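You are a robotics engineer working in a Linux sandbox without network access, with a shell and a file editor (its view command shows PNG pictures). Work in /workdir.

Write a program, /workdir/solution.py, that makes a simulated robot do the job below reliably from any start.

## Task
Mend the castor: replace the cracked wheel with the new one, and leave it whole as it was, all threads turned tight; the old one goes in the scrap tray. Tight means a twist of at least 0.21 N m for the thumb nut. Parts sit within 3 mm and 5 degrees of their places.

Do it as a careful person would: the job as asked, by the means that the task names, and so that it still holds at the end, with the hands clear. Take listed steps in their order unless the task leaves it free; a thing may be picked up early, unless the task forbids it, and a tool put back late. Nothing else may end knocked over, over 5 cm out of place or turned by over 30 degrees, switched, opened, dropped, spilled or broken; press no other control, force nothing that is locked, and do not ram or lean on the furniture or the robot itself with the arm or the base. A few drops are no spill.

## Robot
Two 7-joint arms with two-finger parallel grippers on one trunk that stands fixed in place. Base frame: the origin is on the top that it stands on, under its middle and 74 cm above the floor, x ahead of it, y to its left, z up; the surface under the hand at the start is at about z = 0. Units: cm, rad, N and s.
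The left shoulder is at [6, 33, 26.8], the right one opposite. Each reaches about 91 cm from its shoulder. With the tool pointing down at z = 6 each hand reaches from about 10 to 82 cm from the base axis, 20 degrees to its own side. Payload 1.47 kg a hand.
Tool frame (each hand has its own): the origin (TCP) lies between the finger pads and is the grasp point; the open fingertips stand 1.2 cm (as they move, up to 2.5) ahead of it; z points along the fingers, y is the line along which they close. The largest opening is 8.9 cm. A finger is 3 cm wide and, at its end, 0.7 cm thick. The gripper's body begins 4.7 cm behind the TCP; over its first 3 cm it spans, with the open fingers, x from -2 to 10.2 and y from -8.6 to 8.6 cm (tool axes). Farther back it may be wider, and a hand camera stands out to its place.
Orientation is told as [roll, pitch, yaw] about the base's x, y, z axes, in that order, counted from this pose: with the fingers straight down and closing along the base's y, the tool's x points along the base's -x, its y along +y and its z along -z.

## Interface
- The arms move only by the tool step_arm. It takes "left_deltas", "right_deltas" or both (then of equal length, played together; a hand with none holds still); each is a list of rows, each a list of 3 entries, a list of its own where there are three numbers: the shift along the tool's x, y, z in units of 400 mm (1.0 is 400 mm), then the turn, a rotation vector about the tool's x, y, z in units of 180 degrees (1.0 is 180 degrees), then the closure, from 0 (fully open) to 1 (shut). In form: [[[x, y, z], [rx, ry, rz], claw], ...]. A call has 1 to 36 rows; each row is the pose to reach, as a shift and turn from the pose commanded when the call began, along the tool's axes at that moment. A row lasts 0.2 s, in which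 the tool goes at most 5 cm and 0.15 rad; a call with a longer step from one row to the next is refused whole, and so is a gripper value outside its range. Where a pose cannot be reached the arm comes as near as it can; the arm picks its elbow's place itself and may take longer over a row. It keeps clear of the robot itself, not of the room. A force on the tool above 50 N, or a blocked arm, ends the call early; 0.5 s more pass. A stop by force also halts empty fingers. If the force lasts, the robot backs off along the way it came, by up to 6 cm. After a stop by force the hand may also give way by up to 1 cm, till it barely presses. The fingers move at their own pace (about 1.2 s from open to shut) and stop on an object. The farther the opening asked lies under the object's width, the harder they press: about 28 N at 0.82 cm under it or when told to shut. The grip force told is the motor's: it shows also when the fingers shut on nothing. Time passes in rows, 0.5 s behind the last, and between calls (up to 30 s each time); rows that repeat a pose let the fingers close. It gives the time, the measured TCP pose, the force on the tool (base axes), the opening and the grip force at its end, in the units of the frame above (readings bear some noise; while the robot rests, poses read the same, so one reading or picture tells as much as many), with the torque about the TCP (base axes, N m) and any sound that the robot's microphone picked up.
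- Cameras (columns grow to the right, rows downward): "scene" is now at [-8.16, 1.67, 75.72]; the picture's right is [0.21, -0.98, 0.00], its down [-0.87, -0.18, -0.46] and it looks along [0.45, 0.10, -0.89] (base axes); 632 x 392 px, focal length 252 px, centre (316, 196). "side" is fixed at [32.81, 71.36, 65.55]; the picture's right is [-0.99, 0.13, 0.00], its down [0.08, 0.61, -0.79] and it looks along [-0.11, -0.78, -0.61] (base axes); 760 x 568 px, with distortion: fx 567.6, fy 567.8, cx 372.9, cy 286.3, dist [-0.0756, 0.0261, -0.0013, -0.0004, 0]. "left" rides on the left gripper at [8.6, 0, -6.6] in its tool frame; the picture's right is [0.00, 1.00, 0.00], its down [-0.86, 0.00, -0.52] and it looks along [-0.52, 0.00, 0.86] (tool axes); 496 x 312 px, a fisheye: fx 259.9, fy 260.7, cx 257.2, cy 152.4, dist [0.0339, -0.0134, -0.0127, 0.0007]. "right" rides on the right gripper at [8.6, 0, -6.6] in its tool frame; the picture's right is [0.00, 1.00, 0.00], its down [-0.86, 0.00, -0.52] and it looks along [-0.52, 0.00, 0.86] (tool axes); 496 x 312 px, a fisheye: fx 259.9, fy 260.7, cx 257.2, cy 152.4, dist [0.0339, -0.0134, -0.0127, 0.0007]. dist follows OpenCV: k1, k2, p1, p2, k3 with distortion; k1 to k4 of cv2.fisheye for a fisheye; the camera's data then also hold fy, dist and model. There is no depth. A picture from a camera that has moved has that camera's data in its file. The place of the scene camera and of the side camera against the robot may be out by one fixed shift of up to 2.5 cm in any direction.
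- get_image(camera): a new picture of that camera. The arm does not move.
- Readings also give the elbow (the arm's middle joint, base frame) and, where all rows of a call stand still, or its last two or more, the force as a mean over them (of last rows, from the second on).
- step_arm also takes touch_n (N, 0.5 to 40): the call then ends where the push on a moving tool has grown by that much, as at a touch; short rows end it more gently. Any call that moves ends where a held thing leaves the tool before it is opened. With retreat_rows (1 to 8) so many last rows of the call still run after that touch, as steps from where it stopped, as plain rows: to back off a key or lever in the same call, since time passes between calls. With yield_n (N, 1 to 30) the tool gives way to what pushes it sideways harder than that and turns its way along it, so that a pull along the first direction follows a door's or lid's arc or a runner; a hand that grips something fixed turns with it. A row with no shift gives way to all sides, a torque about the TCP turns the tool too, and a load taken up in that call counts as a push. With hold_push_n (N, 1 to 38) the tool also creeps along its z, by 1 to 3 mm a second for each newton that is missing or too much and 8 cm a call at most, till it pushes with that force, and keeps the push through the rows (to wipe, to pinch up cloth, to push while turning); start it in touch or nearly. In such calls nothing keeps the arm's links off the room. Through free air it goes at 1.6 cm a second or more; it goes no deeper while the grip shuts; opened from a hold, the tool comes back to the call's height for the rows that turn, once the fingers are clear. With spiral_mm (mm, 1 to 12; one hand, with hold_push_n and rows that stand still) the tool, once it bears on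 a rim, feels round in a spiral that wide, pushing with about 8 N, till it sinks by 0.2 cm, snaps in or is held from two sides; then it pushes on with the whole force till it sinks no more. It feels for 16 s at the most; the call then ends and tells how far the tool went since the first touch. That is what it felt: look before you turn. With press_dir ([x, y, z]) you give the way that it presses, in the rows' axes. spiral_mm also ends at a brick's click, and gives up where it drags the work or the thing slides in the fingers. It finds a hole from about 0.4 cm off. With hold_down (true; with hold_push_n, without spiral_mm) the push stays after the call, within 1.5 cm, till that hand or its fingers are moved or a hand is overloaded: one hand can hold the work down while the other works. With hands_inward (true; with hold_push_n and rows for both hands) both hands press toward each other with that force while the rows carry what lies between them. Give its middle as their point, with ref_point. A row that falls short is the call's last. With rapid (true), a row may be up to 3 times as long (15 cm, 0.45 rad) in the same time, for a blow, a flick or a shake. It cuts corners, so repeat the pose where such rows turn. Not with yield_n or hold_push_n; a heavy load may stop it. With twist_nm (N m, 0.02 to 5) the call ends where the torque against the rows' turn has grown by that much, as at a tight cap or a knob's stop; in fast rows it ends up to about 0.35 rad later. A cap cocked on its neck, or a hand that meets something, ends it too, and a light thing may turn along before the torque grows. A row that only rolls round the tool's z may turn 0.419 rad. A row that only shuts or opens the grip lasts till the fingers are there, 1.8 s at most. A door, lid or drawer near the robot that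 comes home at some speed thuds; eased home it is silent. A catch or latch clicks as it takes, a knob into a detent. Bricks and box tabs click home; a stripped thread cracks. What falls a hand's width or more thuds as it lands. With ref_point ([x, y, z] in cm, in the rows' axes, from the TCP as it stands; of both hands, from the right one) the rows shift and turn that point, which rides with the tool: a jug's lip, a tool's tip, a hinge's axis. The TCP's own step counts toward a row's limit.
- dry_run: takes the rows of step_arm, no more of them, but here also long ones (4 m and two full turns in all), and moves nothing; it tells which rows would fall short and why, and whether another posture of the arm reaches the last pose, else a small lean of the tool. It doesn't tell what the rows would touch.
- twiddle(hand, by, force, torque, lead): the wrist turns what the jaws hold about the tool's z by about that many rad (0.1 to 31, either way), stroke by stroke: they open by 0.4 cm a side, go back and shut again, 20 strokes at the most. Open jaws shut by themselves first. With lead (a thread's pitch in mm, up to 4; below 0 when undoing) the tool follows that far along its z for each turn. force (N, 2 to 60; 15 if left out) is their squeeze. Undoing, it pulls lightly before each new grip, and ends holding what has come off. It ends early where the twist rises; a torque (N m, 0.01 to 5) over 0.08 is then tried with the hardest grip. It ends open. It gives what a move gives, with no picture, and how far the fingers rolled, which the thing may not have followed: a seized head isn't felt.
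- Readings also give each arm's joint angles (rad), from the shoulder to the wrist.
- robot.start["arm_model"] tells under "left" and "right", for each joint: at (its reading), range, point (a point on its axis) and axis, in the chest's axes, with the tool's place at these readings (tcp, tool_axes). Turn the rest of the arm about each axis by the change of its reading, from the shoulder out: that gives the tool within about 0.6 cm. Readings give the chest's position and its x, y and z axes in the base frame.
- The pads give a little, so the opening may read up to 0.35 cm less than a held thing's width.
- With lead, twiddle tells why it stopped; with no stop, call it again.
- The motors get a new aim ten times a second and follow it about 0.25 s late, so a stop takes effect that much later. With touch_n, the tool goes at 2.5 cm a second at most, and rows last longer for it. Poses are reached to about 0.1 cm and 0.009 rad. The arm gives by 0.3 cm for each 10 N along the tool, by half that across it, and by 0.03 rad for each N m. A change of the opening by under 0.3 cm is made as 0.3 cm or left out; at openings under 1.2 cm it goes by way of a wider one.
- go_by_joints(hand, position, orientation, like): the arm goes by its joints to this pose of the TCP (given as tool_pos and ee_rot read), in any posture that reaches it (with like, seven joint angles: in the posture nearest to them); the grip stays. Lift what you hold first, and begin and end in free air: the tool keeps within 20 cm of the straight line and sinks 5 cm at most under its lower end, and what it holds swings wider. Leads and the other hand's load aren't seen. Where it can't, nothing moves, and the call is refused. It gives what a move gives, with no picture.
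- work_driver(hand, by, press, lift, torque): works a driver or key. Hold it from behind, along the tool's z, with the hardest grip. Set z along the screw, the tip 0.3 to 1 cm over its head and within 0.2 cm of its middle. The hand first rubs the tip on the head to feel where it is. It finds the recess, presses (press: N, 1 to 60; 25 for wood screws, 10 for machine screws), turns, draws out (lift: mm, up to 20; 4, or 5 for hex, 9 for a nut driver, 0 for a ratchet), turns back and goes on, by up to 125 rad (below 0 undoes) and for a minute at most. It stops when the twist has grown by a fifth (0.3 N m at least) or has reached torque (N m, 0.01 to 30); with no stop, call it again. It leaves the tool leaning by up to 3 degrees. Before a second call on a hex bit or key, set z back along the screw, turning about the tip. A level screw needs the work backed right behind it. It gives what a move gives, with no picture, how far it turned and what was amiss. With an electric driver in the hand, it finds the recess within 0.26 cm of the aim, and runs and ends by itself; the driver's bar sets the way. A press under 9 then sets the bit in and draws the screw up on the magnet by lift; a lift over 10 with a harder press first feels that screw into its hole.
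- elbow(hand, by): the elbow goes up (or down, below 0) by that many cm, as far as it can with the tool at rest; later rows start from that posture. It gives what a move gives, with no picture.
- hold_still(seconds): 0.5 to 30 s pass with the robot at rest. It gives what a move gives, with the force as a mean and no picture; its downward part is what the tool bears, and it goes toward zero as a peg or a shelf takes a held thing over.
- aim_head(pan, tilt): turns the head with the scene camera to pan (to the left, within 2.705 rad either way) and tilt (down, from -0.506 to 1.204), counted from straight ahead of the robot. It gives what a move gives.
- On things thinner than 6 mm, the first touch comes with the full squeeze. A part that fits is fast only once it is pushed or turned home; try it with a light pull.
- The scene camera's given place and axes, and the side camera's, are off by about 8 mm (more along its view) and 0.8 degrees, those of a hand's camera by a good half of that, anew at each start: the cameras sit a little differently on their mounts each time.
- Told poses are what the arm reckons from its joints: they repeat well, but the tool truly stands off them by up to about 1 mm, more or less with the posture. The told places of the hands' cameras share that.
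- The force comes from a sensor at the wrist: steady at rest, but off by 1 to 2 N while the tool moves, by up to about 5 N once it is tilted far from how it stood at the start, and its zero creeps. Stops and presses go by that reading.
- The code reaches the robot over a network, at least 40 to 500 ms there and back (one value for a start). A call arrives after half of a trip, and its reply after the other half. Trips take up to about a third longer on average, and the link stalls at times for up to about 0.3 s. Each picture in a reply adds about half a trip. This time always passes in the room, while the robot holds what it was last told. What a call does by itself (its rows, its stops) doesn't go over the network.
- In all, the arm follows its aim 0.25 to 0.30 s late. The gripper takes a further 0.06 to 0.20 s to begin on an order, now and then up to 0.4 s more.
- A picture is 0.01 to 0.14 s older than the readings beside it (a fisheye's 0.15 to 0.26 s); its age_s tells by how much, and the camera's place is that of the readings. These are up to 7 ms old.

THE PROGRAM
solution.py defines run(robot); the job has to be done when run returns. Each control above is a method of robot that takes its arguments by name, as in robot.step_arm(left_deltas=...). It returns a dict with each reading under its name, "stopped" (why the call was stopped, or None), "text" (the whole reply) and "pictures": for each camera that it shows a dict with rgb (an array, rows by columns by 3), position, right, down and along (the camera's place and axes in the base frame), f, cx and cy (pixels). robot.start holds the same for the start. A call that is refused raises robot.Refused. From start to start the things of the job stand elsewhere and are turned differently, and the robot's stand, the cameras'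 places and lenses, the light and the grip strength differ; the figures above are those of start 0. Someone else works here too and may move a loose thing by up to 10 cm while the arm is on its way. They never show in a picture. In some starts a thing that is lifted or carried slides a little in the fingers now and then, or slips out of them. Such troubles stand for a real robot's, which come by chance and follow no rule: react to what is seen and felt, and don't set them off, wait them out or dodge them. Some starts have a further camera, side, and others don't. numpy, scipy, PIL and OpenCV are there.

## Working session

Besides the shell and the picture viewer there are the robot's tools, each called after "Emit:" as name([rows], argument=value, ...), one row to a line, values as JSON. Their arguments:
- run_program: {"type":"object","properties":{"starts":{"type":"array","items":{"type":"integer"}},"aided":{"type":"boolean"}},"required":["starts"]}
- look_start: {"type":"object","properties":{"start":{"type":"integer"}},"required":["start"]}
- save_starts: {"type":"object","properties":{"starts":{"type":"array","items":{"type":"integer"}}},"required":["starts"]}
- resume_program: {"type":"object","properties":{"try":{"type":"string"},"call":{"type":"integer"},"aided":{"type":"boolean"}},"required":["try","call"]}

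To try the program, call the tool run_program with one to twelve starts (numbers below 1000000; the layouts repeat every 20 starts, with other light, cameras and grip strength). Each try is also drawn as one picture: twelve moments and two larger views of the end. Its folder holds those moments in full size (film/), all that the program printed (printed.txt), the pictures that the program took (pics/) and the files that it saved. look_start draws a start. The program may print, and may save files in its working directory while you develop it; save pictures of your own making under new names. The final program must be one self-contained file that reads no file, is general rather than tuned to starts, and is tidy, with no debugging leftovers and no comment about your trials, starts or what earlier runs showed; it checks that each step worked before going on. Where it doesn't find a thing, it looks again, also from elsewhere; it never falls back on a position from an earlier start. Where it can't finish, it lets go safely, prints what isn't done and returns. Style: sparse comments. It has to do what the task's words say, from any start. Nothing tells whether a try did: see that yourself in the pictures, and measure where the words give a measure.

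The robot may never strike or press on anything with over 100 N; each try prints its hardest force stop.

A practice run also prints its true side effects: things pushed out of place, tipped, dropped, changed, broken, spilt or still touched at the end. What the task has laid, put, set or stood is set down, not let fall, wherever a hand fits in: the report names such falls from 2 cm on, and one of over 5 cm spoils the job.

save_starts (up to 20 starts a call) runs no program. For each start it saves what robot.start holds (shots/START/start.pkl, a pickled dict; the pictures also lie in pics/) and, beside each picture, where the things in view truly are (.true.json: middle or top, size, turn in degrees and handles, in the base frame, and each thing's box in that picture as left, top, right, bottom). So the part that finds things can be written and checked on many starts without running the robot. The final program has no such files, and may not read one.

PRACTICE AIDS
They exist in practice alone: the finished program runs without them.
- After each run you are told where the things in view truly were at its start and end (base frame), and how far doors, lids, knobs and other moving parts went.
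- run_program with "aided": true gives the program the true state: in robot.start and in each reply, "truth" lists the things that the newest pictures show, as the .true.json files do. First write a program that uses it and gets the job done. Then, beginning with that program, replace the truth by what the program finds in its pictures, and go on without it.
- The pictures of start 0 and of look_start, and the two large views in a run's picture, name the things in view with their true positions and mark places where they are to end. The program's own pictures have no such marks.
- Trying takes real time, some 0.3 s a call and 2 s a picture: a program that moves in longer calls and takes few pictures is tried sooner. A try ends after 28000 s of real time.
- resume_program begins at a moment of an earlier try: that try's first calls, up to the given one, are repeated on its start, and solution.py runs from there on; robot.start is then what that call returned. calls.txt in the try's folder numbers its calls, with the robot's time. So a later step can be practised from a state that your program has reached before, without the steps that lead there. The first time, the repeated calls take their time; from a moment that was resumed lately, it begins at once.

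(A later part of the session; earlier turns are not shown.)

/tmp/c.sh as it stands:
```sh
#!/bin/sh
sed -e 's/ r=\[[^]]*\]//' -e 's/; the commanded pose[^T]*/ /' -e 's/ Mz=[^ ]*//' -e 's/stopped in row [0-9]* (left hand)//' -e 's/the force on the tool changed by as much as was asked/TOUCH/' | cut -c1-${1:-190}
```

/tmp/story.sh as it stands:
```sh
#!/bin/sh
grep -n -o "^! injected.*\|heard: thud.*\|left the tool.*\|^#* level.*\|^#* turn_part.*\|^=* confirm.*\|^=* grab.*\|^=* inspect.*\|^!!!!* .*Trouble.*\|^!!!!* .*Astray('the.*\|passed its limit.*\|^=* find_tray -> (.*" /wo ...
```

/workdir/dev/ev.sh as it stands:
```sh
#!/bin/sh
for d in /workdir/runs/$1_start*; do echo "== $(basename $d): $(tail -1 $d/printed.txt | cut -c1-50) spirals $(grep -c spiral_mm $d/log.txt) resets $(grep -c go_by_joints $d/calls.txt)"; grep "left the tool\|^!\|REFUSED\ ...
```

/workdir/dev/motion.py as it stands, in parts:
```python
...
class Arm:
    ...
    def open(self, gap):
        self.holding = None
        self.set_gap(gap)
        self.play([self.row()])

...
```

Emit:
run_program(starts=[40,41,42,43,44,45,46,47,48,49,50,51], aided=true)

```text
start 40: the program ran to its end; ended at 728 s after 334 calls; force stops 0; side effects: none; picture: runs/033_start40/film.png
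truly, at the start (base frame, cm): new wheel middle [30.7, -20.8, 1.8], turned 149.0 degrees; thread guard middle [32.9, -4.9, 9.6], turned -90.0 degrees; thumb nut middle [32.9, -4.9, 10.9], turned -90.0 degrees; axle cap middle [32.9, -4.9, 12.8], turned -90.0 degrees; cracked wheel middle [32.9, -4.9, 7.2], turned -90.0 degrees; castor scrap top [32.9, 25.1, 0.4], turned -90.0 degrees; leaflet middle [55.0, -25.1, 13.3], turned -80.0 degrees; scrap tray middle [32.9, 25.1, 2.0], turned -90.0 degrees
truly, at the end (base frame, cm): new wheel middle [32.9, -4.8, 7.2], turned 101.0 degrees; thread guard middle [32.9, -4.9, 9.6], turned 178.0 degrees; thumb nut middle [32.9, -4.9, 10.9], turned -99.0 degrees; axle cap middle [32.9, -4.9, 12.8], turned -125.0 degrees; cracked wheel middle [33.2, 24.8, 2.2], turned -84.0 degrees; castor scrap top [32.9, 25.1, 0.4], turned -90.0 degrees; leaflet middle [55.0, -25.1, 13.3], turned -80.0 degrees; scrap tray middle [32.9, 25.1, 2.0], turned -90.0 degrees
The castor is mended.

start 41: the program ran to its end; ended at 662 s after 324 calls; force stops 0; side effects: none; picture: runs/033_start41/film.png
truly, at the start (base frame, cm): new wheel middle [42.8, -23.0, 1.8], turned -162.0 degrees; thread guard middle [32.9, -4.9, 9.6], turned -90.0 degrees; thumb nut middle [32.9, -4.9, 10.9], turned -90.0 degrees; axle cap middle [32.9, -4.9, 12.8], turned -90.0 degrees; cracked wheel middle [32.9, -4.9, 7.2], turned -90.0 degrees; castor scrap top [32.9, 25.1, 0.4], turned -90.0 degrees; scrap tray middle [32.9, 25.1, 2.0], turned -90.0 degrees; leaflet middle [62.4, -17.5, 13.3], turned -90.0 degrees
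truly, at the end (base frame, cm): new wheel middle [32.9, -4.9, 7.2], turned -159.0 degrees; thread guard middle [32.9, -4.9, 9.6], turned -125.0 degrees; thumb nut middle [32.9, -4.9, 10.9], turned -17.0 degrees; axle cap middle [32.9, -4.9, 12.8], turned -78.0 degrees; cracked wheel middle [32.9, 24.8, 2.2], turned -86.0 degrees; castor scrap top [32.9, 25.1, 0.4], turned -90.0 degrees; leaflet middle [62.4, -17.5, 13.3], turned -90.0 degrees; scrap tray middle [32.9, 25.1, 2.0], turned -90.0 degrees
The castor is mended.

start 42: the program ran to its end; ended at 623 s after 307 calls; force stops 0; side effects: none; picture: runs/033_start42/film.png
truly, at the start (base frame, cm): new wheel middle [33.2, -20.5, 1.8], turned -167.0 degrees; thread guard middle [27.9, -4.9, 9.6], turned -90.0 degrees; thumb nut middle [27.9, -4.9, 10.9], turned -90.0 degrees; axle cap middle [27.9, -4.9, 12.8], turned -90.0 degrees; cracked wheel middle [27.9, -4.9, 7.2], turned -90.0 degrees; castor scrap top [27.9, 25.1, 0.4], turned -90.0 degrees; leaflet middle [56.4, -15.3, 13.3], turned -96.0 degrees; scrap tray middle [27.9, 25.1, 2.0], turned -90.0 degrees
truly, at the end (base frame, cm): new wheel middle [27.9, -4.8, 7.2], turned -130.0 degrees; thread guard middle [27.9, -4.8, 9.6], turned -158.0 degrees; thumb nut middle [27.9, -4.9, 10.9], turned -25.0 degrees; axle cap middle [27.9, -4.9, 12.8], turned -147.0 degrees; cracked wheel middle [28.4, 24.8, 2.2], turned -106.0 degrees; castor scrap top [27.9, 25.1, 0.4], turned -90.0 degrees; leaflet middle [56.4, -15.3, 13.3], turned -96.0 degrees; scrap tray middle [27.9, 25.1, 2.0], turned -90.0 degrees
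The castor is mended.

start 43: the program ran to its end; ended at 623 s after 335 calls; force stops 0; side effects: none; picture: runs/033_start43/film.png
truly, at the start (base frame, cm): new wheel middle [31.2, -38.5, 1.8], turned -40.0 degrees; thread guard middle [32.9, -4.9, 9.6], turned -90.0 degrees; thumb nut middle [32.9, -4.9, 10.9], turned -90.0 degrees; axle cap middle [32.9, -4.9, 12.8], turned -90.0 degrees; cracked wheel middle [32.9, -4.9, 7.2], turned -90.0 degrees; castor scrap top [32.9, 25.1, 0.4], turned -90.0 degrees; scrap tray middle [32.9, 25.1, 2.0], turned -90.0 degrees; leaflet middle [55.2, -29.2, 13.3], turned -90.0 degrees
truly, at the end (base frame, cm): new wheel middle [32.9, -4.9, 7.2], turned -158.0 degrees; thread guard middle [33.0, -4.9, 9.6], turned 169.0 degrees; thumb nut middle [32.9, -4.9, 10.9], turned -142.0 degrees; axle cap middle [32.9, -4.9, 12.8], turned -146.0 degrees; cracked wheel middle [33.2, 25.2, 2.2], turned -84.0 degrees; leaflet middle [55.2, -29.2, 13.3], turned -90.0 degrees; scrap tray middle [32.9, 25.1, 2.0], turned -90.0 degrees
The castor is mended.

start 44: the program ran to its end; ended at 686 s after 370 calls; force stops 0; side effects: none; picture: runs/033_start44/film.png
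truly, at the start (base frame, cm): new wheel middle [32.2, -22.6, 1.8], turned -144.0 degrees; thread guard middle [32.9, 10.1, 9.6], turned -90.0 degrees; thumb nut middle [32.9, 10.1, 10.9], turned -90.0 degrees; axle cap middle [32.9, 10.1, 12.8], turned -90.0 degrees; cracked wheel middle [32.9, 10.1, 7.2], turned -90.0 degrees; castor scrap top [32.9, 40.1, 0.4], turned -90.0 degrees; scrap tray middle [32.9, 40.1, 2.0], turned -90.0 degrees; leaflet middle [59.3, -2.4, 13.3], turned -82.0 degrees
truly, at the end (base frame, cm): new wheel middle [32.8, 10.1, 7.2], turned 160.0 degrees; thread guard middle [32.9, 10.0, 9.6], turned -113.0 degrees; thumb nut middle [32.9, 10.1, 10.9], turned -106.0 degrees; axle cap middle [32.9, 10.1, 12.8], turned -127.0 degrees; cracked wheel middle [32.8, 40.0, 2.2], turned -96.0 degrees; castor scrap top [32.9, 40.1, 0.4], turned -90.0 degrees; leaflet middle [59.3, -2.4, 13.3], turned -82.0 degrees; scrap tray middle [32.9, 40.1, 2.0], turned -90.0 degrees
The castor is mended.

start 45: the program ran to its end; ended at 775 s after 386 calls; force stops 0; side effects: none; picture: runs/033_start45/film.png
truly, at the start (base frame, cm): new wheel middle [11.9, -14.4, 1.8], turned 117.0 degrees; thread guard middle [27.9, -4.9, 9.6], turned -90.0 degrees; thumb nut middle [27.9, -4.9, 10.9], turned -90.0 degrees; axle cap middle [27.9, -4.9, 12.8], turned -90.0 degrees; cracked wheel middle [27.9, -4.9, 7.2], turned -90.0 degrees; castor scrap top [27.9, 25.1, 0.4], turned -90.0 degrees; scrap tray middle [27.9, 25.1, 2.0], turned -90.0 degrees; leaflet middle [50.2, -23.0, 13.3], turned -92.0 degrees
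truly, at the end (base frame, cm): new wheel middle [28.0, -4.9, 7.2], turned 159.0 degrees; thread guard middle [27.9, -5.0, 9.6], turned 158.0 degrees; thumb nut middle [27.9, -4.9, 10.9], turned -82.0 degrees; axle cap middle [27.9, -4.9, 12.8], turned -100.0 degrees; cracked wheel middle [28.1, 24.8, 2.2], turned -84.0 degrees; castor scrap top [27.9, 25.1, 0.4], turned -90.0 degrees; leaflet middle [50.2, -23.0, 13.3], turned -92.0 degrees; scrap tray middle [27.9, 25.1, 2.0], turned -90.0 degrees
The castor is mended.

start 46: the program ran to its end; ended at 653 s after 320 calls; force stops 0; side effects: none; picture: runs/033_start46/film.png
truly, at the start (base frame, cm): new wheel middle [36.8, -16.4, 1.8], turned -138.0 degrees; thread guard middle [32.9, 5.1, 9.6], turned -90.0 degrees; thumb nut middle [32.9, 5.1, 10.9], turned -90.0 degrees; axle cap middle [32.9, 5.1, 12.8], turned -90.0 degrees; cracked wheel middle [32.9, 5.1, 7.2], turned -90.0 degrees; castor scrap top [32.9, 35.1, 0.4], turned -90.0 degrees; scrap tray middle [32.9, 35.1, 2.0], turned -90.0 degrees; leaflet middle [63.3, -12.1, 13.3], turned -90.0 degrees
truly, at the end (base frame, cm): new wheel middle [32.9, 5.2, 7.2], turned -127.0 degrees; thread guard middle [33.0, 5.1, 9.6], turned -125.0 degrees; thumb nut middle [32.9, 5.1, 10.9], turned -31.0 degrees; axle cap middle [32.9, 5.1, 12.8], turned -68.0 degrees; cracked wheel middle [32.8, 34.7, 2.2], turned -85.0 degrees; castor scrap top [32.9, 35.1, 0.4], turned -90.0 degrees; leaflet middle [63.3, -12.1, 13.3], turned -90.0 degrees; scrap tray middle [32.9, 35.1, 2.0], turned -90.0 degrees
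The castor is mended.

start 47: the program ran to its end; ended at 751 s after 360 calls; force stops 0; side effects: none; picture: runs/033_start47/film.png
truly, at the start (base frame, cm): new wheel middle [16.1, -6.6, 1.8], turned 82.0 degrees; thread guard middle [27.9, 5.1, 9.6], turned -90.0 degrees; thumb nut middle [27.9, 5.1, 10.9], turned -90.0 degrees; axle cap middle [27.9, 5.1, 12.8], turned -90.0 degrees; cracked wheel middle [27.9, 5.1, 7.2], turned -90.0 degrees; castor scrap top [27.9, 35.1, 0.4], turned -90.0 degrees; leaflet middle [51.1, -5.3, 13.3], turned -90.0 degrees; scrap tray middle [27.9, 35.1, 2.0], turned -90.0 degrees
truly, at the end (base frame, cm): new wheel middle [27.9, 5.1, 7.2], turned 39.0 degrees; thread guard middle [27.9, 5.1, 9.6], turned 159.0 degrees; thumb nut middle [27.9, 5.1, 10.9], turned -122.0 degrees; axle cap middle [27.9, 5.1, 12.8], turned -135.0 degrees; cracked wheel middle [28.5, 34.8, 2.2], turned -56.0 degrees; castor scrap top [27.9, 35.1, 0.4], turned -90.0 degrees; leaflet middle [51.1, -5.3, 13.3], turned -90.0 degrees; scrap tray middle [27.9, 35.1, 2.0], turned -90.0 degrees
The castor is mended.

start 48: the program ran to its end; ended at 630 s after 301 calls; force stops 0; side effects: none; picture: runs/033_start48/film.png
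truly, at the start (base frame, cm): new wheel middle [30.5, -24.9, 1.8], turned 114.0 degrees; thread guard middle [32.9, -4.9, 9.6], turned -90.0 degrees; thumb nut middle [32.9, -4.9, 10.9], turned -90.0 degrees; axle cap middle [32.9, -4.9, 12.8], turned -90.0 degrees; cracked wheel middle [32.9, -4.9, 7.2], turned -90.0 degrees; castor scrap top [32.9, 25.1, 0.4], turned -90.0 degrees; scrap tray middle [32.9, 25.1, 2.0], turned -90.0 degrees; leaflet middle [58.7, -6.4, 13.3], turned -88.0 degrees
truly, at the end (base frame, cm): new wheel middle [32.9, -4.9, 7.2], turned 91.0 degrees; thread guard middle [32.9, -5.0, 9.6], turned 180.0 degrees; thumb nut middle [32.9, -4.9, 10.9], turned -52.0 degrees; axle cap middle [32.9, -4.9, 12.8], turned -113.0 degrees; cracked wheel middle [32.8, 25.1, 2.2], turned -85.0 degrees; castor scrap top [32.9, 25.1, 0.4], turned -90.0 degrees; leaflet middle [58.7, -6.4, 13.3], turned -88.0 degrees; scrap tray middle [32.9, 25.1, 2.0], turned -90.0 degrees
The castor is mended.

start 49: the program ran to its end; ended at 559 s after 309 calls; force stops 0; side effects: none; picture: runs/033_start49/film.png
truly, at the start (base frame, cm): new wheel middle [29.8, -26.0, 1.8], turned 66.0 degrees; thread guard middle [32.9, -4.9, 9.6], turned -90.0 degrees; thumb nut middle [32.9, -4.9, 10.9], turned -90.0 degrees; axle cap middle [32.9, -4.9, 12.8], turned -90.0 degrees; cracked wheel middle [32.9, -4.9, 7.2], turned -90.0 degrees; castor scrap top [32.9, 25.1, 0.4], turned -90.0 degrees; leaflet middle [59.3, -23.3, 13.3], turned -101.0 degrees; scrap tray middle [32.9, 25.1, 2.0], turned -90.0 degrees
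truly, at the end (base frame, cm): new wheel middle [32.9, -4.9, 7.2], turned 79.0 degrees; thread guard middle [32.9, -4.9, 9.6], turned -134.0 degrees; thumb nut middle [32.9, -4.9, 10.9], turned -17.0 degrees; axle cap middle [32.9, -4.9, 12.8], turned -79.0 degrees; cracked wheel middle [32.8, 24.8, 2.2], turned -86.0 degrees; castor scrap top [32.9, 25.1, 0.4], turned -90.0 degrees; leaflet middle [59.3, -23.3, 13.3], turned -101.0 degrees; scrap tray middle [32.9, 25.1, 2.0], turned -90.0 degrees
The castor is mended.

start 50: the program ran to its end; ended at 587 s after 324 calls; force stops 0; side effects: none; picture: runs/033_start50/film.png
truly, at the start (base frame, cm): new wheel middle [32.4, -10.3, 1.8], turned 144.0 degrees; thread guard middle [27.9, 5.1, 9.6], turned -90.0 degrees; thumb nut middle [27.9, 5.1, 10.9], turned -90.0 degrees; axle cap middle [27.9, 5.1, 12.8], turned -90.0 degrees; cracked wheel middle [27.9, 5.1, 7.2], turned -90.0 degrees; castor scrap top [27.9, 35.1, 0.4], turned -90.0 degrees; leaflet middle [53.2, -7.7, 13.3], turned -86.0 degrees; scrap tray middle [27.9, 35.1, 2.0], turned -90.0 degrees
truly, at the end (base frame, cm): new wheel middle [27.9, 5.1, 7.2], turned 140.0 degrees; thread guard middle [27.9, 5.1, 9.6], turned 157.0 degrees; thumb nut middle [27.9, 5.1, 10.9], turned -128.0 degrees; axle cap middle [27.9, 5.1, 12.8], turned -123.0 degrees; cracked wheel middle [28.0, 35.1, 2.2], turned -66.0 degrees; leaflet middle [53.2, -7.7, 13.3], turned -86.0 degrees; scrap tray middle [27.9, 35.1, 2.0], turned -90.0 degrees
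The castor is mended.

start 51: the program ran to its end; ended at 954 s after 434 calls; force stops 0; side effects: none; picture: runs/033_start51/film.png
truly, at the start (base frame, cm): new wheel middle [21.4, -26.7, 1.8], turned 51.0 degrees; thread guard middle [27.9, -9.9, 9.6], turned -90.0 degrees; thumb nut middle [27.9, -9.9, 10.9], turned -90.0 degrees; axle cap middle [27.9, -9.9, 12.8], turned -90.0 degrees; cracked wheel middle [27.9, -9.9, 7.2], turned -90.0 degrees; castor scrap top [27.9, 20.1, 0.4], turned -90.0 degrees; leaflet middle [55.5, -27.0, 13.3], turned -91.0 degrees; scrap tray middle [27.9, 20.1, 2.0], turned -90.0 degrees
truly, at the end (base frame, cm): new wheel middle [27.9, -9.9, 7.2], turned -15.0 degrees; thread guard middle [27.9, -9.9, 9.6], turned -143.0 degrees; thumb nut middle [27.9, -9.9, 10.9], turned 170.0 degrees; axle cap middle [27.9, -9.9, 12.8], turned 5.0 degrees; cracked wheel middle [27.9, 19.9, 2.2], turned -91.0 degrees; castor scrap top [27.9, 20.1, 0.4], turned -90.0 degrees; leaflet middle [55.5, -27.0, 13.3], turned -91.0 degrees; scrap tray middle [27.9, 20.1, 2.0], turned -90.0 degrees
The castor is mended.
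```

```bash
cd /workdir && dev/ev.sh 033 170; for d in runs/033_start*; do echo -n "$(basename $d): "; grep -B1 "=== tighten -> True\|== tighten -> True" $d/log.txt | head -1 | grep -o "Mz=[^ ]*" | tr '\n' ' '; grep -c "retrieve" $d/log.txt; done
```

```text
== 033_start40: The castor is mended. spirals 4 resets 2
  [140] t=285 n=21 p=[32.98, -4.88, 15.11] gap=0.67 {'touch_n': 12} : the held thing left the tool 
== 033_start41: The castor is mended. spirals 1 resets 2
== 033_start42: The castor is mended. spirals 1 resets 2
== 033_start43: The castor is mended. spirals 2 resets 2
== 033_start44: The castor is mended. spirals 1 resets 2
  [157] t=301 n=16 p=[32.86, 10.1, 19.22] gap=0.0  : the held thing left the tool T:new wheel[35.2, 2.3, 4.0]t30y-173.0
== 033_start45: The castor is mended. spirals 1 resets 2
!!!!! pick Astray('the new wheel is not as it was left')
!!!! take Astray('the new wheel is not as it was left')
== 033_start46: The castor is mended. spirals 1 resets 2
!!!!! pick Astray('the new wheel is not as it was left')
!!!! take Astray('the new wheel is not as it was left')
== 033_start47: The castor is mended. spirals 1 resets 2
== 033_start48: The castor is mended. spirals 0 resets 2
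== 033_start49: The castor is mended. spirals 0 resets 2
== 033_start50: The castor is mended. spirals 1 resets 2
== 033_start51: The castor is mended. spirals 1 resets 2
  [49] t=103 n=12 p=[43.36, 3.76, 4.14] gap=0.0  : the held thing left the tool T:axle cap[35.1, -7.9, 0.9]t90y-146.0
033_start40: Mz=0.38 1
033_start41: Mz=0.37 0
033_start42: Mz=0.36 0
033_start43: Mz=0.37 0
033_start44: Mz=0.35 1
033_start45: Mz=0.38 1
033_start46: Mz=0.33 1
033_start47: Mz=0.36 0
033_start48: Mz=0.36 0
033_start49: Mz=0.34 0
033_start50: Mz=0.44 0
033_start51: Mz=0.45 1
```

View /workdir/runs/033_start51/film.png

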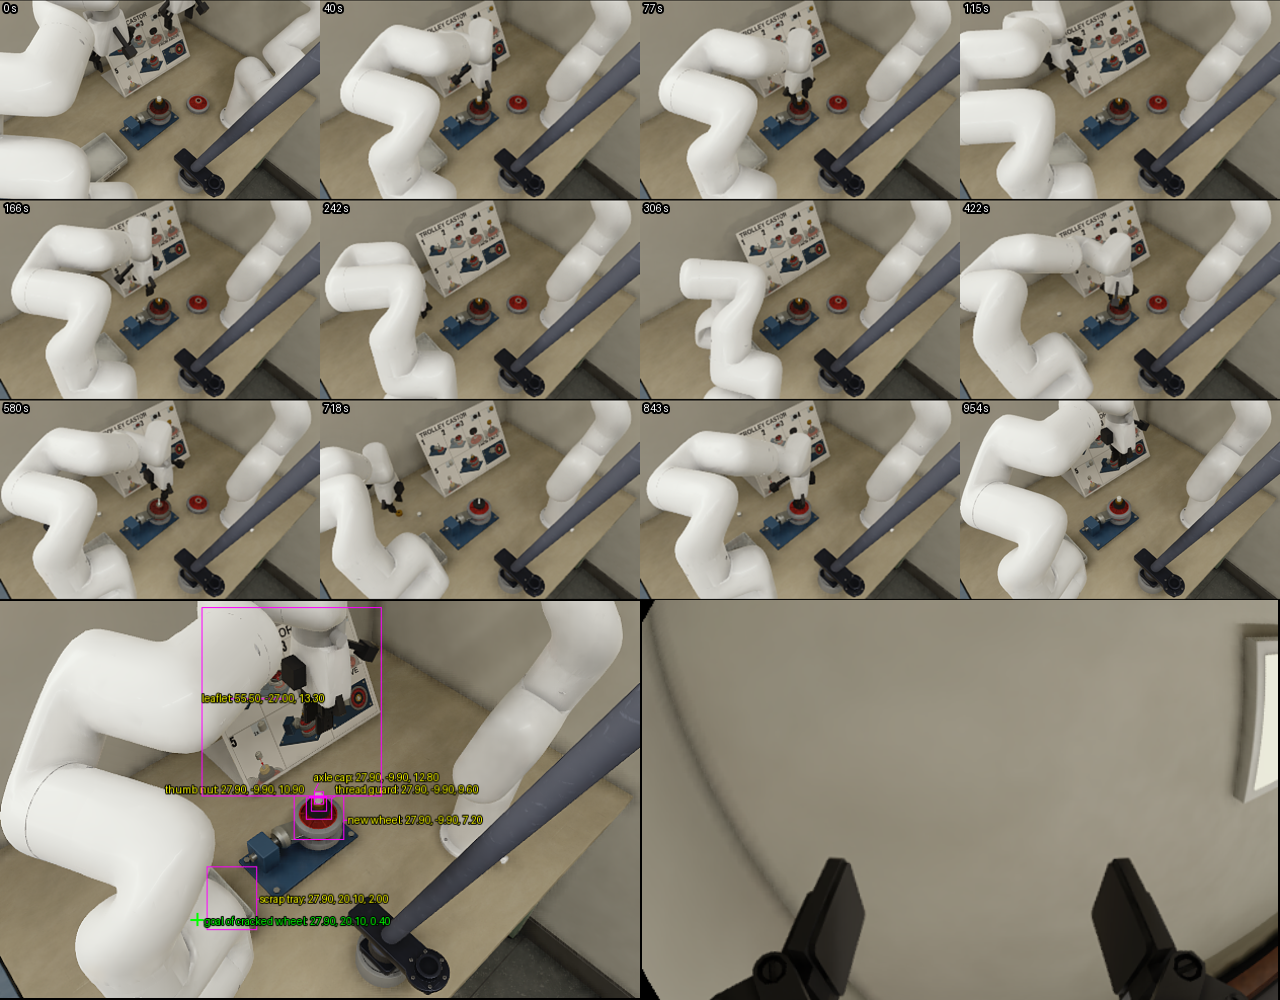

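Emit:
run_program(starts=[52,53,54,55,56,57,58,59,60,61,62,63], aided=true)

```text
start 52: the program ran to its end; ended at 697 s after 351 calls; force stops 0; side effects: none; picture: runs/034_start52/film.png
truly, at the start (base frame, cm): new wheel middle [28.1, -27.6, 1.8], turned 8.0 degrees; thread guard middle [22.9, -4.9, 9.6], turned -90.0 degrees; thumb nut middle [22.9, -4.9, 10.9], turned -90.0 degrees; axle cap middle [22.9, -4.9, 12.8], turned -90.0 degrees; cracked wheel middle [22.9, -4.9, 7.2], turned -90.0 degrees; castor scrap top [22.9, 25.1, 0.4], turned -90.0 degrees; leaflet middle [52.2, -21.2, 13.3], turned -94.0 degrees; scrap tray middle [22.9, 25.1, 2.0], turned -90.0 degrees
truly, at the end (base frame, cm): new wheel middle [22.9, -4.8, 7.2], turned 14.0 degrees; thread guard middle [23.0, -4.9, 9.6], turned -87.0 degrees; thumb nut middle [22.9, -4.9, 10.9], turned -42.0 degrees; axle cap middle [22.9, -4.9, 12.8], turned -124.0 degrees; cracked wheel middle [22.8, 24.8, 2.2], turned -84.0 degrees; castor scrap top [22.9, 25.1, 0.4], turned -90.0 degrees; leaflet middle [52.2, -21.2, 13.3], turned -94.0 degrees; scrap tray middle [22.9, 25.1, 2.0], turned -90.0 degrees
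The castor is mended.

start 53: the program ran to its end; ended at 561 s after 323 calls; force stops 0; side effects: none; picture: runs/034_start53/film.png
truly, at the start (base frame, cm): new wheel middle [37.4, -20.1, 1.8], turned -107.0 degrees; thread guard middle [32.9, -4.9, 9.6], turned -90.0 degrees; thumb nut middle [32.9, -4.9, 10.9], turned -90.0 degrees; axle cap middle [32.9, -4.9, 12.8], turned -90.0 degrees; cracked wheel middle [32.9, -4.9, 7.2], turned -90.0 degrees; castor scrap top [32.9, 25.1, 0.4], turned -90.0 degrees; scrap tray middle [32.9, 25.1, 2.0], turned -90.0 degrees; leaflet middle [60.9, -20.4, 13.3], turned -88.0 degrees
truly, at the end (base frame, cm): new wheel middle [32.9, -4.9, 7.2], turned -103.0 degrees; thread guard middle [32.9, -4.8, 9.6], turned -124.0 degrees; thumb nut middle [32.9, -4.9, 10.9], turned -17.0 degrees; axle cap middle [32.9, -4.9, 12.8], turned -79.0 degrees; cracked wheel middle [33.0, 24.8, 2.2], turned -86.0 degrees; castor scrap top [32.9, 25.1, 0.4], turned -90.0 degrees; leaflet middle [60.9, -20.4, 13.3], turned -88.0 degrees; scrap tray middle [32.9, 25.1, 2.0], turned -90.0 degrees
The castor is mended.

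start 54: the program ran to its end; ended at 269 s after 148 calls; force stops 0; side effects: castor nut on the floor; picture: runs/034_start54/film.png
truly, at the start (base frame, cm): new wheel middle [13.1, -17.5, 1.8], turned 173.0 degrees; thread guard middle [32.9, 5.1, 9.6], turned -90.0 degrees; thumb nut middle [32.9, 5.1, 10.9], turned -90.0 degrees; axle cap middle [32.9, 5.1, 12.8], turned -90.0 degrees; cracked wheel middle [32.9, 5.1, 7.2], turned -90.0 degrees; castor scrap top [32.9, 35.1, 0.4], turned -90.0 degrees; leaflet middle [53.8, -0.2, 13.3], turned -91.0 degrees; scrap tray middle [32.9, 35.1, 2.0], turned -90.0 degrees
truly, at the end (base frame, cm): new wheel middle [13.1, -17.5, 1.8], turned 173.0 degrees; thread guard middle [32.9, 5.1, 9.6], turned -90.0 degrees; thumb nut middle [8.2, 27.0, -73.2], turned -26.0 degrees; axle cap middle [31.1, -22.0, 0.9], turned -87.0 degrees; cracked wheel middle [32.9, 5.1, 7.2], turned -90.0 degrees; castor scrap top [32.9, 35.1, 0.4], turned -90.0 degrees; scrap tray middle [32.9, 35.1, 2.0], turned -90.0 degrees
Stopped: the nut is not to be found. Not done: undo the nut; take off the guard; put the cracked wheel in the tray; fit the new wheel; fit the guard; tighten the nut; press on the cap.

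start 55: the program ran to its end; ended at 670 s after 313 calls; force stops 0; side effects: none; picture: runs/034_start55/film.png
truly, at the start (base frame, cm): new wheel middle [20.7, -32.1, 1.8], turned 143.0 degrees; thread guard middle [27.9, 0.1, 9.6], turned -90.0 degrees; thumb nut middle [27.9, 0.1, 10.9], turned -90.0 degrees; axle cap middle [27.9, 0.1, 12.8], turned -90.0 degrees; cracked wheel middle [27.9, 0.1, 7.2], turned -90.0 degrees; castor scrap top [27.9, 30.1, 0.4], turned -90.0 degrees; leaflet middle [55.7, -6.0, 13.3], turned -88.0 degrees; scrap tray middle [27.9, 30.1, 2.0], turned -90.0 degrees
truly, at the end (base frame, cm): new wheel middle [27.9, 0.1, 7.2], turned 73.0 degrees; thread guard middle [28.0, 0.1, 9.6], turned -158.0 degrees; thumb nut middle [27.9, 0.1, 10.9], turned -21.0 degrees; axle cap middle [27.9, 0.1, 12.8], turned -56.0 degrees; cracked wheel middle [28.5, 30.0, 2.2], turned -94.0 degrees; castor scrap top [28.0, 30.1, 0.4], turned -90.0 degrees; leaflet middle [55.7, -6.0, 13.3], turned -88.0 degrees; scrap tray middle [28.0, 30.1, 2.0], turned -90.0 degrees
The castor is mended.

start 56: the program ran to its end; ended at 697 s after 316 calls; force stops 0; side effects: none; picture: runs/034_start56/film.png
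truly, at the start (base frame, cm): new wheel middle [28.8, -25.8, 1.8], turned -156.0 degrees; thread guard middle [27.9, 0.1, 9.6], turned -90.0 degrees; thumb nut middle [27.9, 0.1, 10.9], turned -90.0 degrees; axle cap middle [27.9, 0.1, 12.8], turned -90.0 degrees; cracked wheel middle [27.9, 0.1, 7.2], turned -90.0 degrees; castor scrap top [27.9, 30.1, 0.4], turned -90.0 degrees; leaflet middle [54.2, -11.7, 13.3], turned -90.0 degrees; scrap tray middle [27.9, 30.1, 2.0], turned -90.0 degrees
truly, at the end (base frame, cm): new wheel middle [27.9, 0.1, 7.2], turned -144.0 degrees; thread guard middle [28.0, 0.1, 9.6], turned -158.0 degrees; thumb nut middle [27.9, 0.1, 10.9], turned -57.0 degrees; axle cap middle [27.9, 0.1, 12.8], turned -73.0 degrees; cracked wheel middle [28.0, 30.1, 2.2], turned -97.0 degrees; castor scrap top [27.9, 30.1, 0.4], turned -90.0 degrees; leaflet middle [54.2, -11.7, 13.3], turned -90.0 degrees; scrap tray middle [27.9, 30.1, 2.0], turned -90.0 degrees
The castor is mended.

start 57: the program ran to its end; ended at 651 s after 384 calls; force stops 0; side effects: none; picture: runs/034_start57/film.png
truly, at the start (base frame, cm): new wheel middle [27.7, -23.5, 1.8], turned -149.0 degrees; thread guard middle [32.9, 0.1, 9.6], turned -90.0 degrees; thumb nut middle [32.9, 0.1, 10.9], turned -90.0 degrees; axle cap middle [32.9, 0.1, 12.8], turned -90.0 degrees; cracked wheel middle [32.9, 0.1, 7.2], turned -90.0 degrees; castor scrap top [32.9, 30.1, 0.4], turned -90.0 degrees; leaflet middle [58.0, -17.0, 13.3], turned -89.0 degrees; scrap tray middle [32.9, 30.1, 2.0], turned -90.0 degrees
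truly, at the end (base frame, cm): new wheel middle [33.0, 0.1, 7.2], turned 176.0 degrees; thread guard middle [32.9, 0.1, 9.6], turned 169.0 degrees; thumb nut middle [32.9, 0.1, 10.9], turned -5.0 degrees; axle cap middle [32.9, 0.1, 12.8], turned -125.0 degrees; cracked wheel middle [32.9, 30.0, 2.2], turned -90.0 degrees; castor scrap top [32.9, 30.1, 0.4], turned -90.0 degrees; leaflet middle [58.0, -17.0, 13.3], turned -89.0 degrees; scrap tray middle [32.9, 30.1, 2.0], turned -90.0 degrees
The castor is mended.

start 58: the program ran to its end; ended at 620 s after 321 calls; force stops 0; side effects: none; picture: runs/034_start58/film.png
truly, at the start (base frame, cm): new wheel middle [32.2, -25.8, 1.8], turned -115.0 degrees; thread guard middle [27.9, -9.9, 9.6], turned -90.0 degrees; thumb nut middle [27.9, -9.9, 10.9], turned -90.0 degrees; axle cap middle [27.9, -9.9, 12.8], turned -90.0 degrees; cracked wheel middle [27.9, -9.9, 7.2], turned -90.0 degrees; castor scrap top [27.9, 20.1, 0.4], turned -90.0 degrees; leaflet middle [52.5, -16.5, 13.3], turned -92.0 degrees; scrap tray middle [27.9, 20.1, 2.0], turned -90.0 degrees
truly, at the end (base frame, cm): new wheel middle [27.9, -9.9, 7.2], turned -115.0 degrees; thread guard middle [28.0, -9.9, 9.6], turned 165.0 degrees; thumb nut middle [27.9, -9.9, 10.9], turned -150.0 degrees; axle cap middle [27.9, -9.9, 12.8], turned -177.0 degrees; cracked wheel middle [28.0, 19.5, 2.2], turned -92.0 degrees; castor scrap top [27.9, 20.1, 0.4], turned -90.0 degrees; leaflet middle [52.5, -16.5, 13.3], turned -92.0 degrees; scrap tray middle [27.9, 20.1, 2.0], turned -90.0 degrees
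The castor is mended.

start 59: the program ran to its end; ended at 603 s after 324 calls; force stops 0; side effects: none; picture: runs/034_start59/film.png
truly, at the start (base frame, cm): new wheel middle [28.4, -5.8, 1.8], turned -103.0 degrees; thread guard middle [22.9, 10.1, 9.6], turned -90.0 degrees; thumb nut middle [22.9, 10.1, 10.9], turned -90.0 degrees; axle cap middle [22.9, 10.1, 12.8], turned -90.0 degrees; cracked wheel middle [22.9, 10.1, 7.2], turned -90.0 degrees; castor scrap top [22.9, 40.1, 0.4], turned -90.0 degrees; leaflet middle [49.4, -2.5, 13.3], turned -84.0 degrees; scrap tray middle [22.9, 40.1, 2.0], turned -90.0 degrees
truly, at the end (base frame, cm): new wheel middle [22.9, 10.1, 7.2], turned -97.0 degrees; thread guard middle [22.9, 10.2, 9.6], turned 158.0 degrees; thumb nut middle [22.9, 10.1, 10.9], turned -8.0 degrees; axle cap middle [22.9, 10.1, 12.8], turned -103.0 degrees; cracked wheel middle [22.9, 40.0, 2.2], turned -93.0 degrees; castor scrap top [22.9, 40.1, 0.4], turned -90.0 degrees; leaflet middle [49.4, -2.5, 13.3], turned -84.0 degrees; scrap tray middle [22.9, 40.1, 2.0], turned -90.0 degrees
The castor is mended.

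start 60: the program ran to its end; ended at 652 s after 327 calls; force stops 0; side effects: none; picture: runs/034_start60/film.png
truly, at the start (base frame, cm): new wheel middle [30.7, -20.9, 1.8], turned 149.0 degrees; thread guard middle [32.9, -4.9, 9.6], turned -90.0 degrees; thumb nut middle [32.9, -4.9, 10.9], turned -90.0 degrees; axle cap middle [32.9, -4.9, 12.8], turned -90.0 degrees; cracked wheel middle [32.9, -4.9, 7.2], turned -90.0 degrees; castor scrap top [32.9, 25.1, 0.4], turned -90.0 degrees; scrap tray middle [32.9, 25.1, 2.0], turned -90.0 degrees; leaflet middle [55.0, -25.1, 13.3], turned -80.0 degrees
truly, at the end (base frame, cm): new wheel middle [32.8, -4.9, 7.2], turned 104.0 degrees; thread guard middle [33.0, -4.9, 9.6], turned 180.0 degrees; thumb nut middle [32.9, -4.9, 10.9], turned -110.0 degrees; axle cap middle [32.9, -4.9, 12.8], turned -134.0 degrees; cracked wheel middle [32.7, 24.8, 2.2], turned -83.0 degrees; castor scrap top [33.0, 25.1, 0.4], turned -90.0 degrees; leaflet middle [55.0, -25.1, 13.3], turned -80.0 degrees; scrap tray middle [33.0, 25.1, 2.0], turned -90.0 degrees
The castor is mended.

start 61: the program ran to its end; ended at 1015 s after 558 calls; force stops 0; side effects: none; picture: runs/034_start61/film.png
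truly, at the start (base frame, cm): new wheel middle [42.8, -23.0, 1.8], turned -162.0 degrees; thread guard middle [32.9, -4.9, 9.6], turned -90.0 degrees; thumb nut middle [32.9, -4.9, 10.9], turned -90.0 degrees; axle cap middle [32.9, -4.9, 12.8], turned -90.0 degrees; cracked wheel middle [32.9, -4.9, 7.2], turned -90.0 degrees; castor scrap top [32.9, 25.1, 0.4], turned -90.0 degrees; leaflet middle [62.4, -17.5, 13.3], turned -90.0 degrees; scrap tray middle [32.9, 25.1, 2.0], turned -90.0 degrees
truly, at the end (base frame, cm): new wheel middle [32.9, -4.9, 7.2], turned -138.0 degrees; thread guard middle [32.9, -4.9, 9.6], turned -137.0 degrees; thumb nut middle [32.9, -4.9, 10.9], turned -37.0 degrees; axle cap middle [32.9, -4.9, 12.8], turned -61.0 degrees; cracked wheel middle [32.8, 24.7, 2.2], turned -91.0 degrees; castor scrap top [33.0, 25.1, 0.4], turned -90.0 degrees; leaflet middle [62.4, -17.5, 13.3], turned -90.0 degrees; scrap tray middle [33.0, 25.1, 2.0], turned -90.0 degrees
The castor is mended.

start 62: the program ran to its end; ended at 678 s after 325 calls; force stops 0; side effects: none; picture: runs/034_start62/film.png
truly, at the start (base frame, cm): new wheel middle [33.2, -20.5, 1.8], turned -167.0 degrees; thread guard middle [27.9, -4.9, 9.6], turned -90.0 degrees; thumb nut middle [27.9, -4.9, 10.9], turned -90.0 degrees; axle cap middle [27.9, -4.9, 12.8], turned -90.0 degrees; cracked wheel middle [27.9, -4.9, 7.2], turned -90.0 degrees; castor scrap top [27.9, 25.1, 0.4], turned -90.0 degrees; leaflet middle [56.4, -15.3, 13.3], turned -96.0 degrees; scrap tray middle [27.9, 25.1, 2.0], turned -90.0 degrees
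truly, at the end (base frame, cm): new wheel middle [27.9, -4.9, 7.2], turned -130.0 degrees; thread guard middle [27.9, -4.9, 9.6], turned -157.0 degrees; thumb nut middle [27.9, -4.9, 10.9], turned -35.0 degrees; axle cap middle [27.9, -4.9, 12.8], turned -132.0 degrees; cracked wheel middle [28.1, 24.7, 2.2], turned -141.0 degrees; castor scrap top [27.9, 25.1, 0.4], turned -90.0 degrees; leaflet middle [56.4, -15.3, 13.3], turned -96.0 degrees; scrap tray middle [27.9, 25.1, 2.0], turned -90.0 degrees
The castor is mended.

start 63: the program ran to its end; ended at 601 s after 316 calls; force stops 0; side effects: none; picture: runs/034_start63/film.png
truly, at the start (base frame, cm): new wheel middle [31.2, -38.5, 1.8], turned -40.0 degrees; thread guard middle [32.9, -4.9, 9.6], turned -90.0 degrees; thumb nut middle [32.9, -4.9, 10.9], turned -90.0 degrees; axle cap middle [32.9, -4.9, 12.8], turned -90.0 degrees; cracked wheel middle [32.9, -4.9, 7.2], turned -90.0 degrees; castor scrap top [32.9, 25.1, 0.4], turned -90.0 degrees; leaflet middle [55.2, -29.2, 13.3], turned -90.0 degrees; scrap tray middle [32.9, 25.1, 2.0], turned -90.0 degrees
truly, at the end (base frame, cm): new wheel middle [32.9, -4.8, 7.2], turned -89.0 degrees; thread guard middle [32.8, -4.9, 9.6], turned -179.0 degrees; thumb nut middle [32.9, -4.9, 10.9], turned -85.0 degrees; axle cap middle [32.9, -4.9, 12.8], turned -147.0 degrees; cracked wheel middle [32.8, 24.8, 2.2], turned -86.0 degrees; castor scrap top [32.9, 25.1, 0.4], turned -90.0 degrees; leaflet middle [55.2, -29.2, 13.3], turned -90.0 degrees; scrap tray middle [32.9, 25.1, 2.0], turned -90.0 degrees
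The castor is mended.
```

```bash
cd /workdir && dev/ev.sh 034 170; grep -B14 -A4 "left the tool" runs/034_start54/log.txt | /tmp/c.sh 250; /tmp/story.sh 034_start61
```

```text
== 034_start52: The castor is mended. spirals 3 resets 2
  [179] t=395 n=19 p=[40.23, 19.53, 3.83] gap=1.76  : the held thing left the tool T:thread guard[45.7, 26.8, 0.5]t0y-86.0
== 034_start53: The castor is mended. spirals 0 resets 2
== 034_start54: Stopped: the nut is not to be found. Not done: und spirals 0 resets 4
  [109] t=199 n=16 p=[25.38, 8.96, 11.51] gap=0.0  heard: thud | : the held thing left the tool T:thumb nut[3.7, 12.9, 1.1]t25y-40.0
  [110] t=201 n=1 p=[25.38, 8.98, 11.51] gap=4.97  heard: thud, thud T:thumb nut[7.8, 22.3, -69.7]t89y4.0
!!!!! locate Trouble('the nut is not to be found')
!!!! retrieve Trouble('the nut is not to be found')
!!! take Trouble('the nut is not to be found')
!! carry Trouble('the nut is not to be found')
! park Trouble('the nut is not to be found')
== 034_start55: The castor is mended. spirals 1 resets 2
== 034_start56: The castor is mended. spirals 1 resets 2
== 034_start57: The castor is mended. spirals 0 resets 2
!!!!! pick Astray('the new wheel is not as it was left')
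!!!! take Astray('the new wheel is not as it was left')
== 034_start58: The castor is mended. spirals 1 resets 2
== 034_start59: The castor is mended. spirals 3 resets 3
  [149] t=256 n=17 p=[23.1, 25.51, 23.01] gap=5.59  left hand out of reach, approached as far as the arm can: row 6 (row 6: the arm would meet the robot's body; short by 
== 034_start60: The castor is mended. spirals 1 resets 2
== 034_start61: The castor is mended. spirals 3 resets 2
  [130] t=245 n=14 p=[50.27, 17.68, 3.71] gap=2.0  : the held thing left the tool T:thread guard[44.9, 10.7, 0.5]t0y-103.0
!!!!!! pick Astray('the cap is not as it was left')
!!!!! take Astray('the cap is not as it was left')
== 034_start62: The castor is mended. spirals 1 resets 2
== 034_start63: The castor is mended. spirals 1 resets 2
  [100] t=185 n=14 p=[32.86, 5.11, 13.59] F=[-0.3, 0.1, -0.3] gap=4.99 j7=-2.8 j3=-0.346 j5=-0.068 ez=56.5  
  [101] t=187 n=1 p=[32.87, 5.1, 13.58] F=[-0.4, 0.2, -0.3] gap=2.99 j7=-2.794 j3=-0.346 j5=-0.07 ez=56.5  
  [102] t=190 n=14 p=[32.88, 5.12, 13.67] F=[-0.3, -0.2, 0.1] gap=2.99 j7=2.789 j3=0.026 j5=0.014 ez=56.52   T:thumb nut[32.9, 5.1, 11.6]t0y-20.0
###### held_fast
  [103] t=192 n=3 p=[32.88, 5.12, 13.75] F=[-0.1, -0.1, -1.1] gap=2.99 j7=2.786 j3=0.026 j5=0.014 ez=56.59   T:thumb nut[32.9, 5.1, 11.7]t0y-20.0
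  [104] t=193 n=3 p=[32.87, 5.14, 13.9] F=[0.1, 0.2, -0.7] gap=2.99 j7=2.786 j3=0.026 j5=0.014 ez=56.59   T:thumb nut[32.9, 5.1, 11.8]t0y-20.0
  [105] t=194 n=3 p=[32.87, 5.14, 14.04] F=[0.1, 0.1, -0.8] gap=2.99 j7=2.786 j3=0.026 j5=0.014 ez=56.61   T:thumb nut[32.9, 5.1, 12.0]t0y-20.0
====== held_fast -> False
###### lift_off nut
  [106] t=197 n=7 p=[32.9, 5.07, 16.64] F=[-0.7, 0.5, -0.5] gap=2.99 j7=2.798 j3=0.035 j5=0.003 ez=56.59 {'touch_n': 12}  T:thumb nut[32.9, 5.1, 14.6]t1y-20.0
====== lift_off -> True
### set_down nut [ 25. -10.]
  [107] dry every row is in reach
  [108] dry every row is in reach
  [109] t=199 n=16 p=[25.38, 8.96, 11.51] F=[0.3, 0.4, -0.2] gap=0.0 j7=2.738 j3=0.044 j5=0.017 ez=56.0  heard: thud | : the held thing left the tool T:thumb nut[3.7, 12.9, 1.1]t25y-40.0
!!! set_down Astray('the nut left the fingers')
  [110] t=201 n=1 p=[25.38, 8.98, 11.51] F=[-0.1, 0.3, -0.7] gap=4.97 j7=2.738 j3=0.044 j5=0.019 ez=56.0  heard: thud, thud T:thumb nut[7.8, 22.3, -69.7]t89y4.0
### take nut
#### retrieve nut
196:left the tool T:thread guard[44.9, 10.7, 0.5]t0y-103.0
197:!!! set_down Astray('the guard left the fingers')
235:confirm -> ([44.81 10.65],0.00,[0. 0. 1.])
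255:inspect -> ([44.81 10.66],[0. 0. 1.])
293:find_tray -> (view)
317:find_tray -> (view)
534:!!!!!! pick Astray('the cap is not as it was left')
535:!!!!! take Astray('the cap is not as it was left')
573:confirm -> ([ 28.2  -18.31],0.30,[0. 0. 1.])
607:grab -> False
643:confirm -> ([ 23.41 -12.4 ],0.30,[0. 0. 1.])
663:inspect -> ([ 23.44 -12.44],[-0. -0. -1.])
678:grab -> True
704:inspect -> ([ 24.92 -22.08],[-0. -0. -1.])
705:turn_part cap [ 24.92 -22.08] [-0. -0. -1.]
739:inspect -> ([ 20.09 -15.39],[0. 1. 0.])
740:turn_part cap [ 20.09 -15.39] [0. 1. 0.]
774:inspect -> ([ 24.93 -21.86],[ 0.26 -0.97  0.  ])
775:turn_part cap [ 24.93 -21.86] [ 0.26 -0.97  0.  ]
809:inspect -> ([ 28.11 -22.29],[0. 0. 1.])
```

```bash
cd /workdir && cat > /tmp/t3.py <<'E'
import glob,re,numpy as np,os
names={'cap':'axle cap','nut':'thumb nut','guard':'thread guard','cracked wheel':'cracked wheel','new wheel':'new wheel'}
n=0
for d in sorted(glob.glob('/workdir/runs/0*_start*')):
    r=os.path.basename(d)
    if r[:3]<'015' or not os.path.exists(d+'/log.txt'): continue
    L=open(d+'/log.txt').read().split('\n'); n+=1
    m=re.search(r'calibrate \[.*\] -> \(\[\s*([-\d.]+)\s+([-\d.]+)',' '.join(l for l in L[:60] if 'calibrate' in l and '->' in l))
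    if not m: continue
    ax=np.array([float(m[1]),float(m[2])])
    for i,l in enumerate(L):
        if 'left the tool' in l:
            m=re.search(r"(\w+) Astray\('the (.*) left",' '.join(L[i+1:i+3]))
            if not m or m[1] in('grab','turn_part'): continue
            p=np.array(eval(re.search(r'p=(\[[^]]*\])',l)[1])); end=None
            for k in L[i:i+45]:
                if 'grab' in k or 'pick' in k: break
                t=re.search(r'T:'+names[m[2]]+r'(\[[^]]*\])t(\d+)',k)
                if t: end=np.array(eval(t[1])); tilt=t[2]
            ok='mended' in open(d+'/printed.txt').read()
            print(r[:3],r[9:],m[2][:5],m[1][:5],'at',(p-np.r_[ax,0]).round().astype(int),'end',None if end is None else ((end-np.r_[ax,0]).round().astype(int),int(np.linalg.norm(end[:2]-p[:2]))),'' if ok else 'FAIL')
print(n)
E
python3 /tmp/t3.py | sed -e 's/array//' -e 's/  */ /g'
```

```text
026 9 nut slide at [ 0 0 17] end (([-15, -7, 1]), 16) 
027 20 nut slide at [ 9 16 10] end (([13, 16, 1]), 3) 
027 25 crack set_d at [ 0 24 11] end (([ 1, 18, 5]), 5) FAIL
027 28 nut set_d at [-8 -7 9] end (([-20, 2, 1]), 14) 
027 30 nut set_d at [ -9 -15 4] end (([-10, -17, 1]), 1) Traceback (most recent call last):
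  File "/tmp/t3.py", line 18, in <module>
    t=re.search(r'T:'+names[m[2]]+r'(\[[^]]*\])t(\d+)',k)
                      ~~~~~^^^^^^
KeyError: "cracked wheel left the fingers') !!!! take_off Astray('the cracked wheel"
```

```bash
cd /workdir && sed -i -e 's/the (.\*) left/the (.*?) left/' -e "s/if r\[:3\]<'015'/if r[:3]<'014'/" /tmp/t3.py && python3 /tmp/t3.py | sed -e 's/array//' -e 's/  */ /g'; grep -l "left the tool" runs/0[012]*/log.txt | tr '\n' ' ' | sed 's/runs.//g; s/.log.txt//g'
```

```text
026 9 nut slide at [ 0 0 17] end (([-15, -7, 1]), 16) 
027 20 nut slide at [ 9 16 10] end (([13, 16, 1]), 3) 
027 25 crack set_d at [ 0 24 11] end (([ 1, 18, 5]), 5) FAIL
027 28 nut set_d at [-8 -7 9] end (([-20, 2, 1]), 14) 
027 30 nut set_d at [ -9 -15 4] end (([-10, -17, 1]), 1) 
027 30 crack lift_ at [ 0 0 13] end None 
029 16 crack lift_ at [ 0 0 14] end None FAIL
029 18 guard set_d at [-2 21 10] end (([ 3, 18, 2]), 6) FAIL
030 8 guard set_d at [-5 22 8] end (([-8, 14, 1]), 8) 
030 8 new w level at [ -2 -17 12] end None 
031 17 crack level at [-9 -1 11] end None FAIL
031 17 new w set_d at [ -5 -25 7] end None FAIL
031 17 cap slide at [ 6 -5 12] end (([12, 1, 1]), 8) FAIL
031 4 crack set_d at [-6 18 14] end (([-9, 14, 2]), 5) 
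031 9 nut set_d at [-14 -11 4] end (([-14, -2, 1]), 8) FAIL
032 17 crack lift_ at [ 0 0 16] end None FAIL
033 40 crack lift_ at [ 0 0 15] end None 
033 44 new w slide at [ 0 0 19] end (([ 2, -8, 4]), 8) 
033 51 cap set_d at [15 14 4] end (([7, 2, 1]), 14) 
034 52 guard slide at [17 24 4] end (([23, 32, 0]), 9) 
034 54 nut set_d at [-8 4 12] end (([-25, 22, -73]), 24) FAIL
034 61 guard set_d at [17 23 4] end (([12, 16, 0]), 8) 
126
014_start0 015_start0 015_start4 018_start13 018_start6 018_start9 019_start8 024_start7 026_start9 027_start20 027_start25 027_start28 027_start30 029_start16 029_start18 
```

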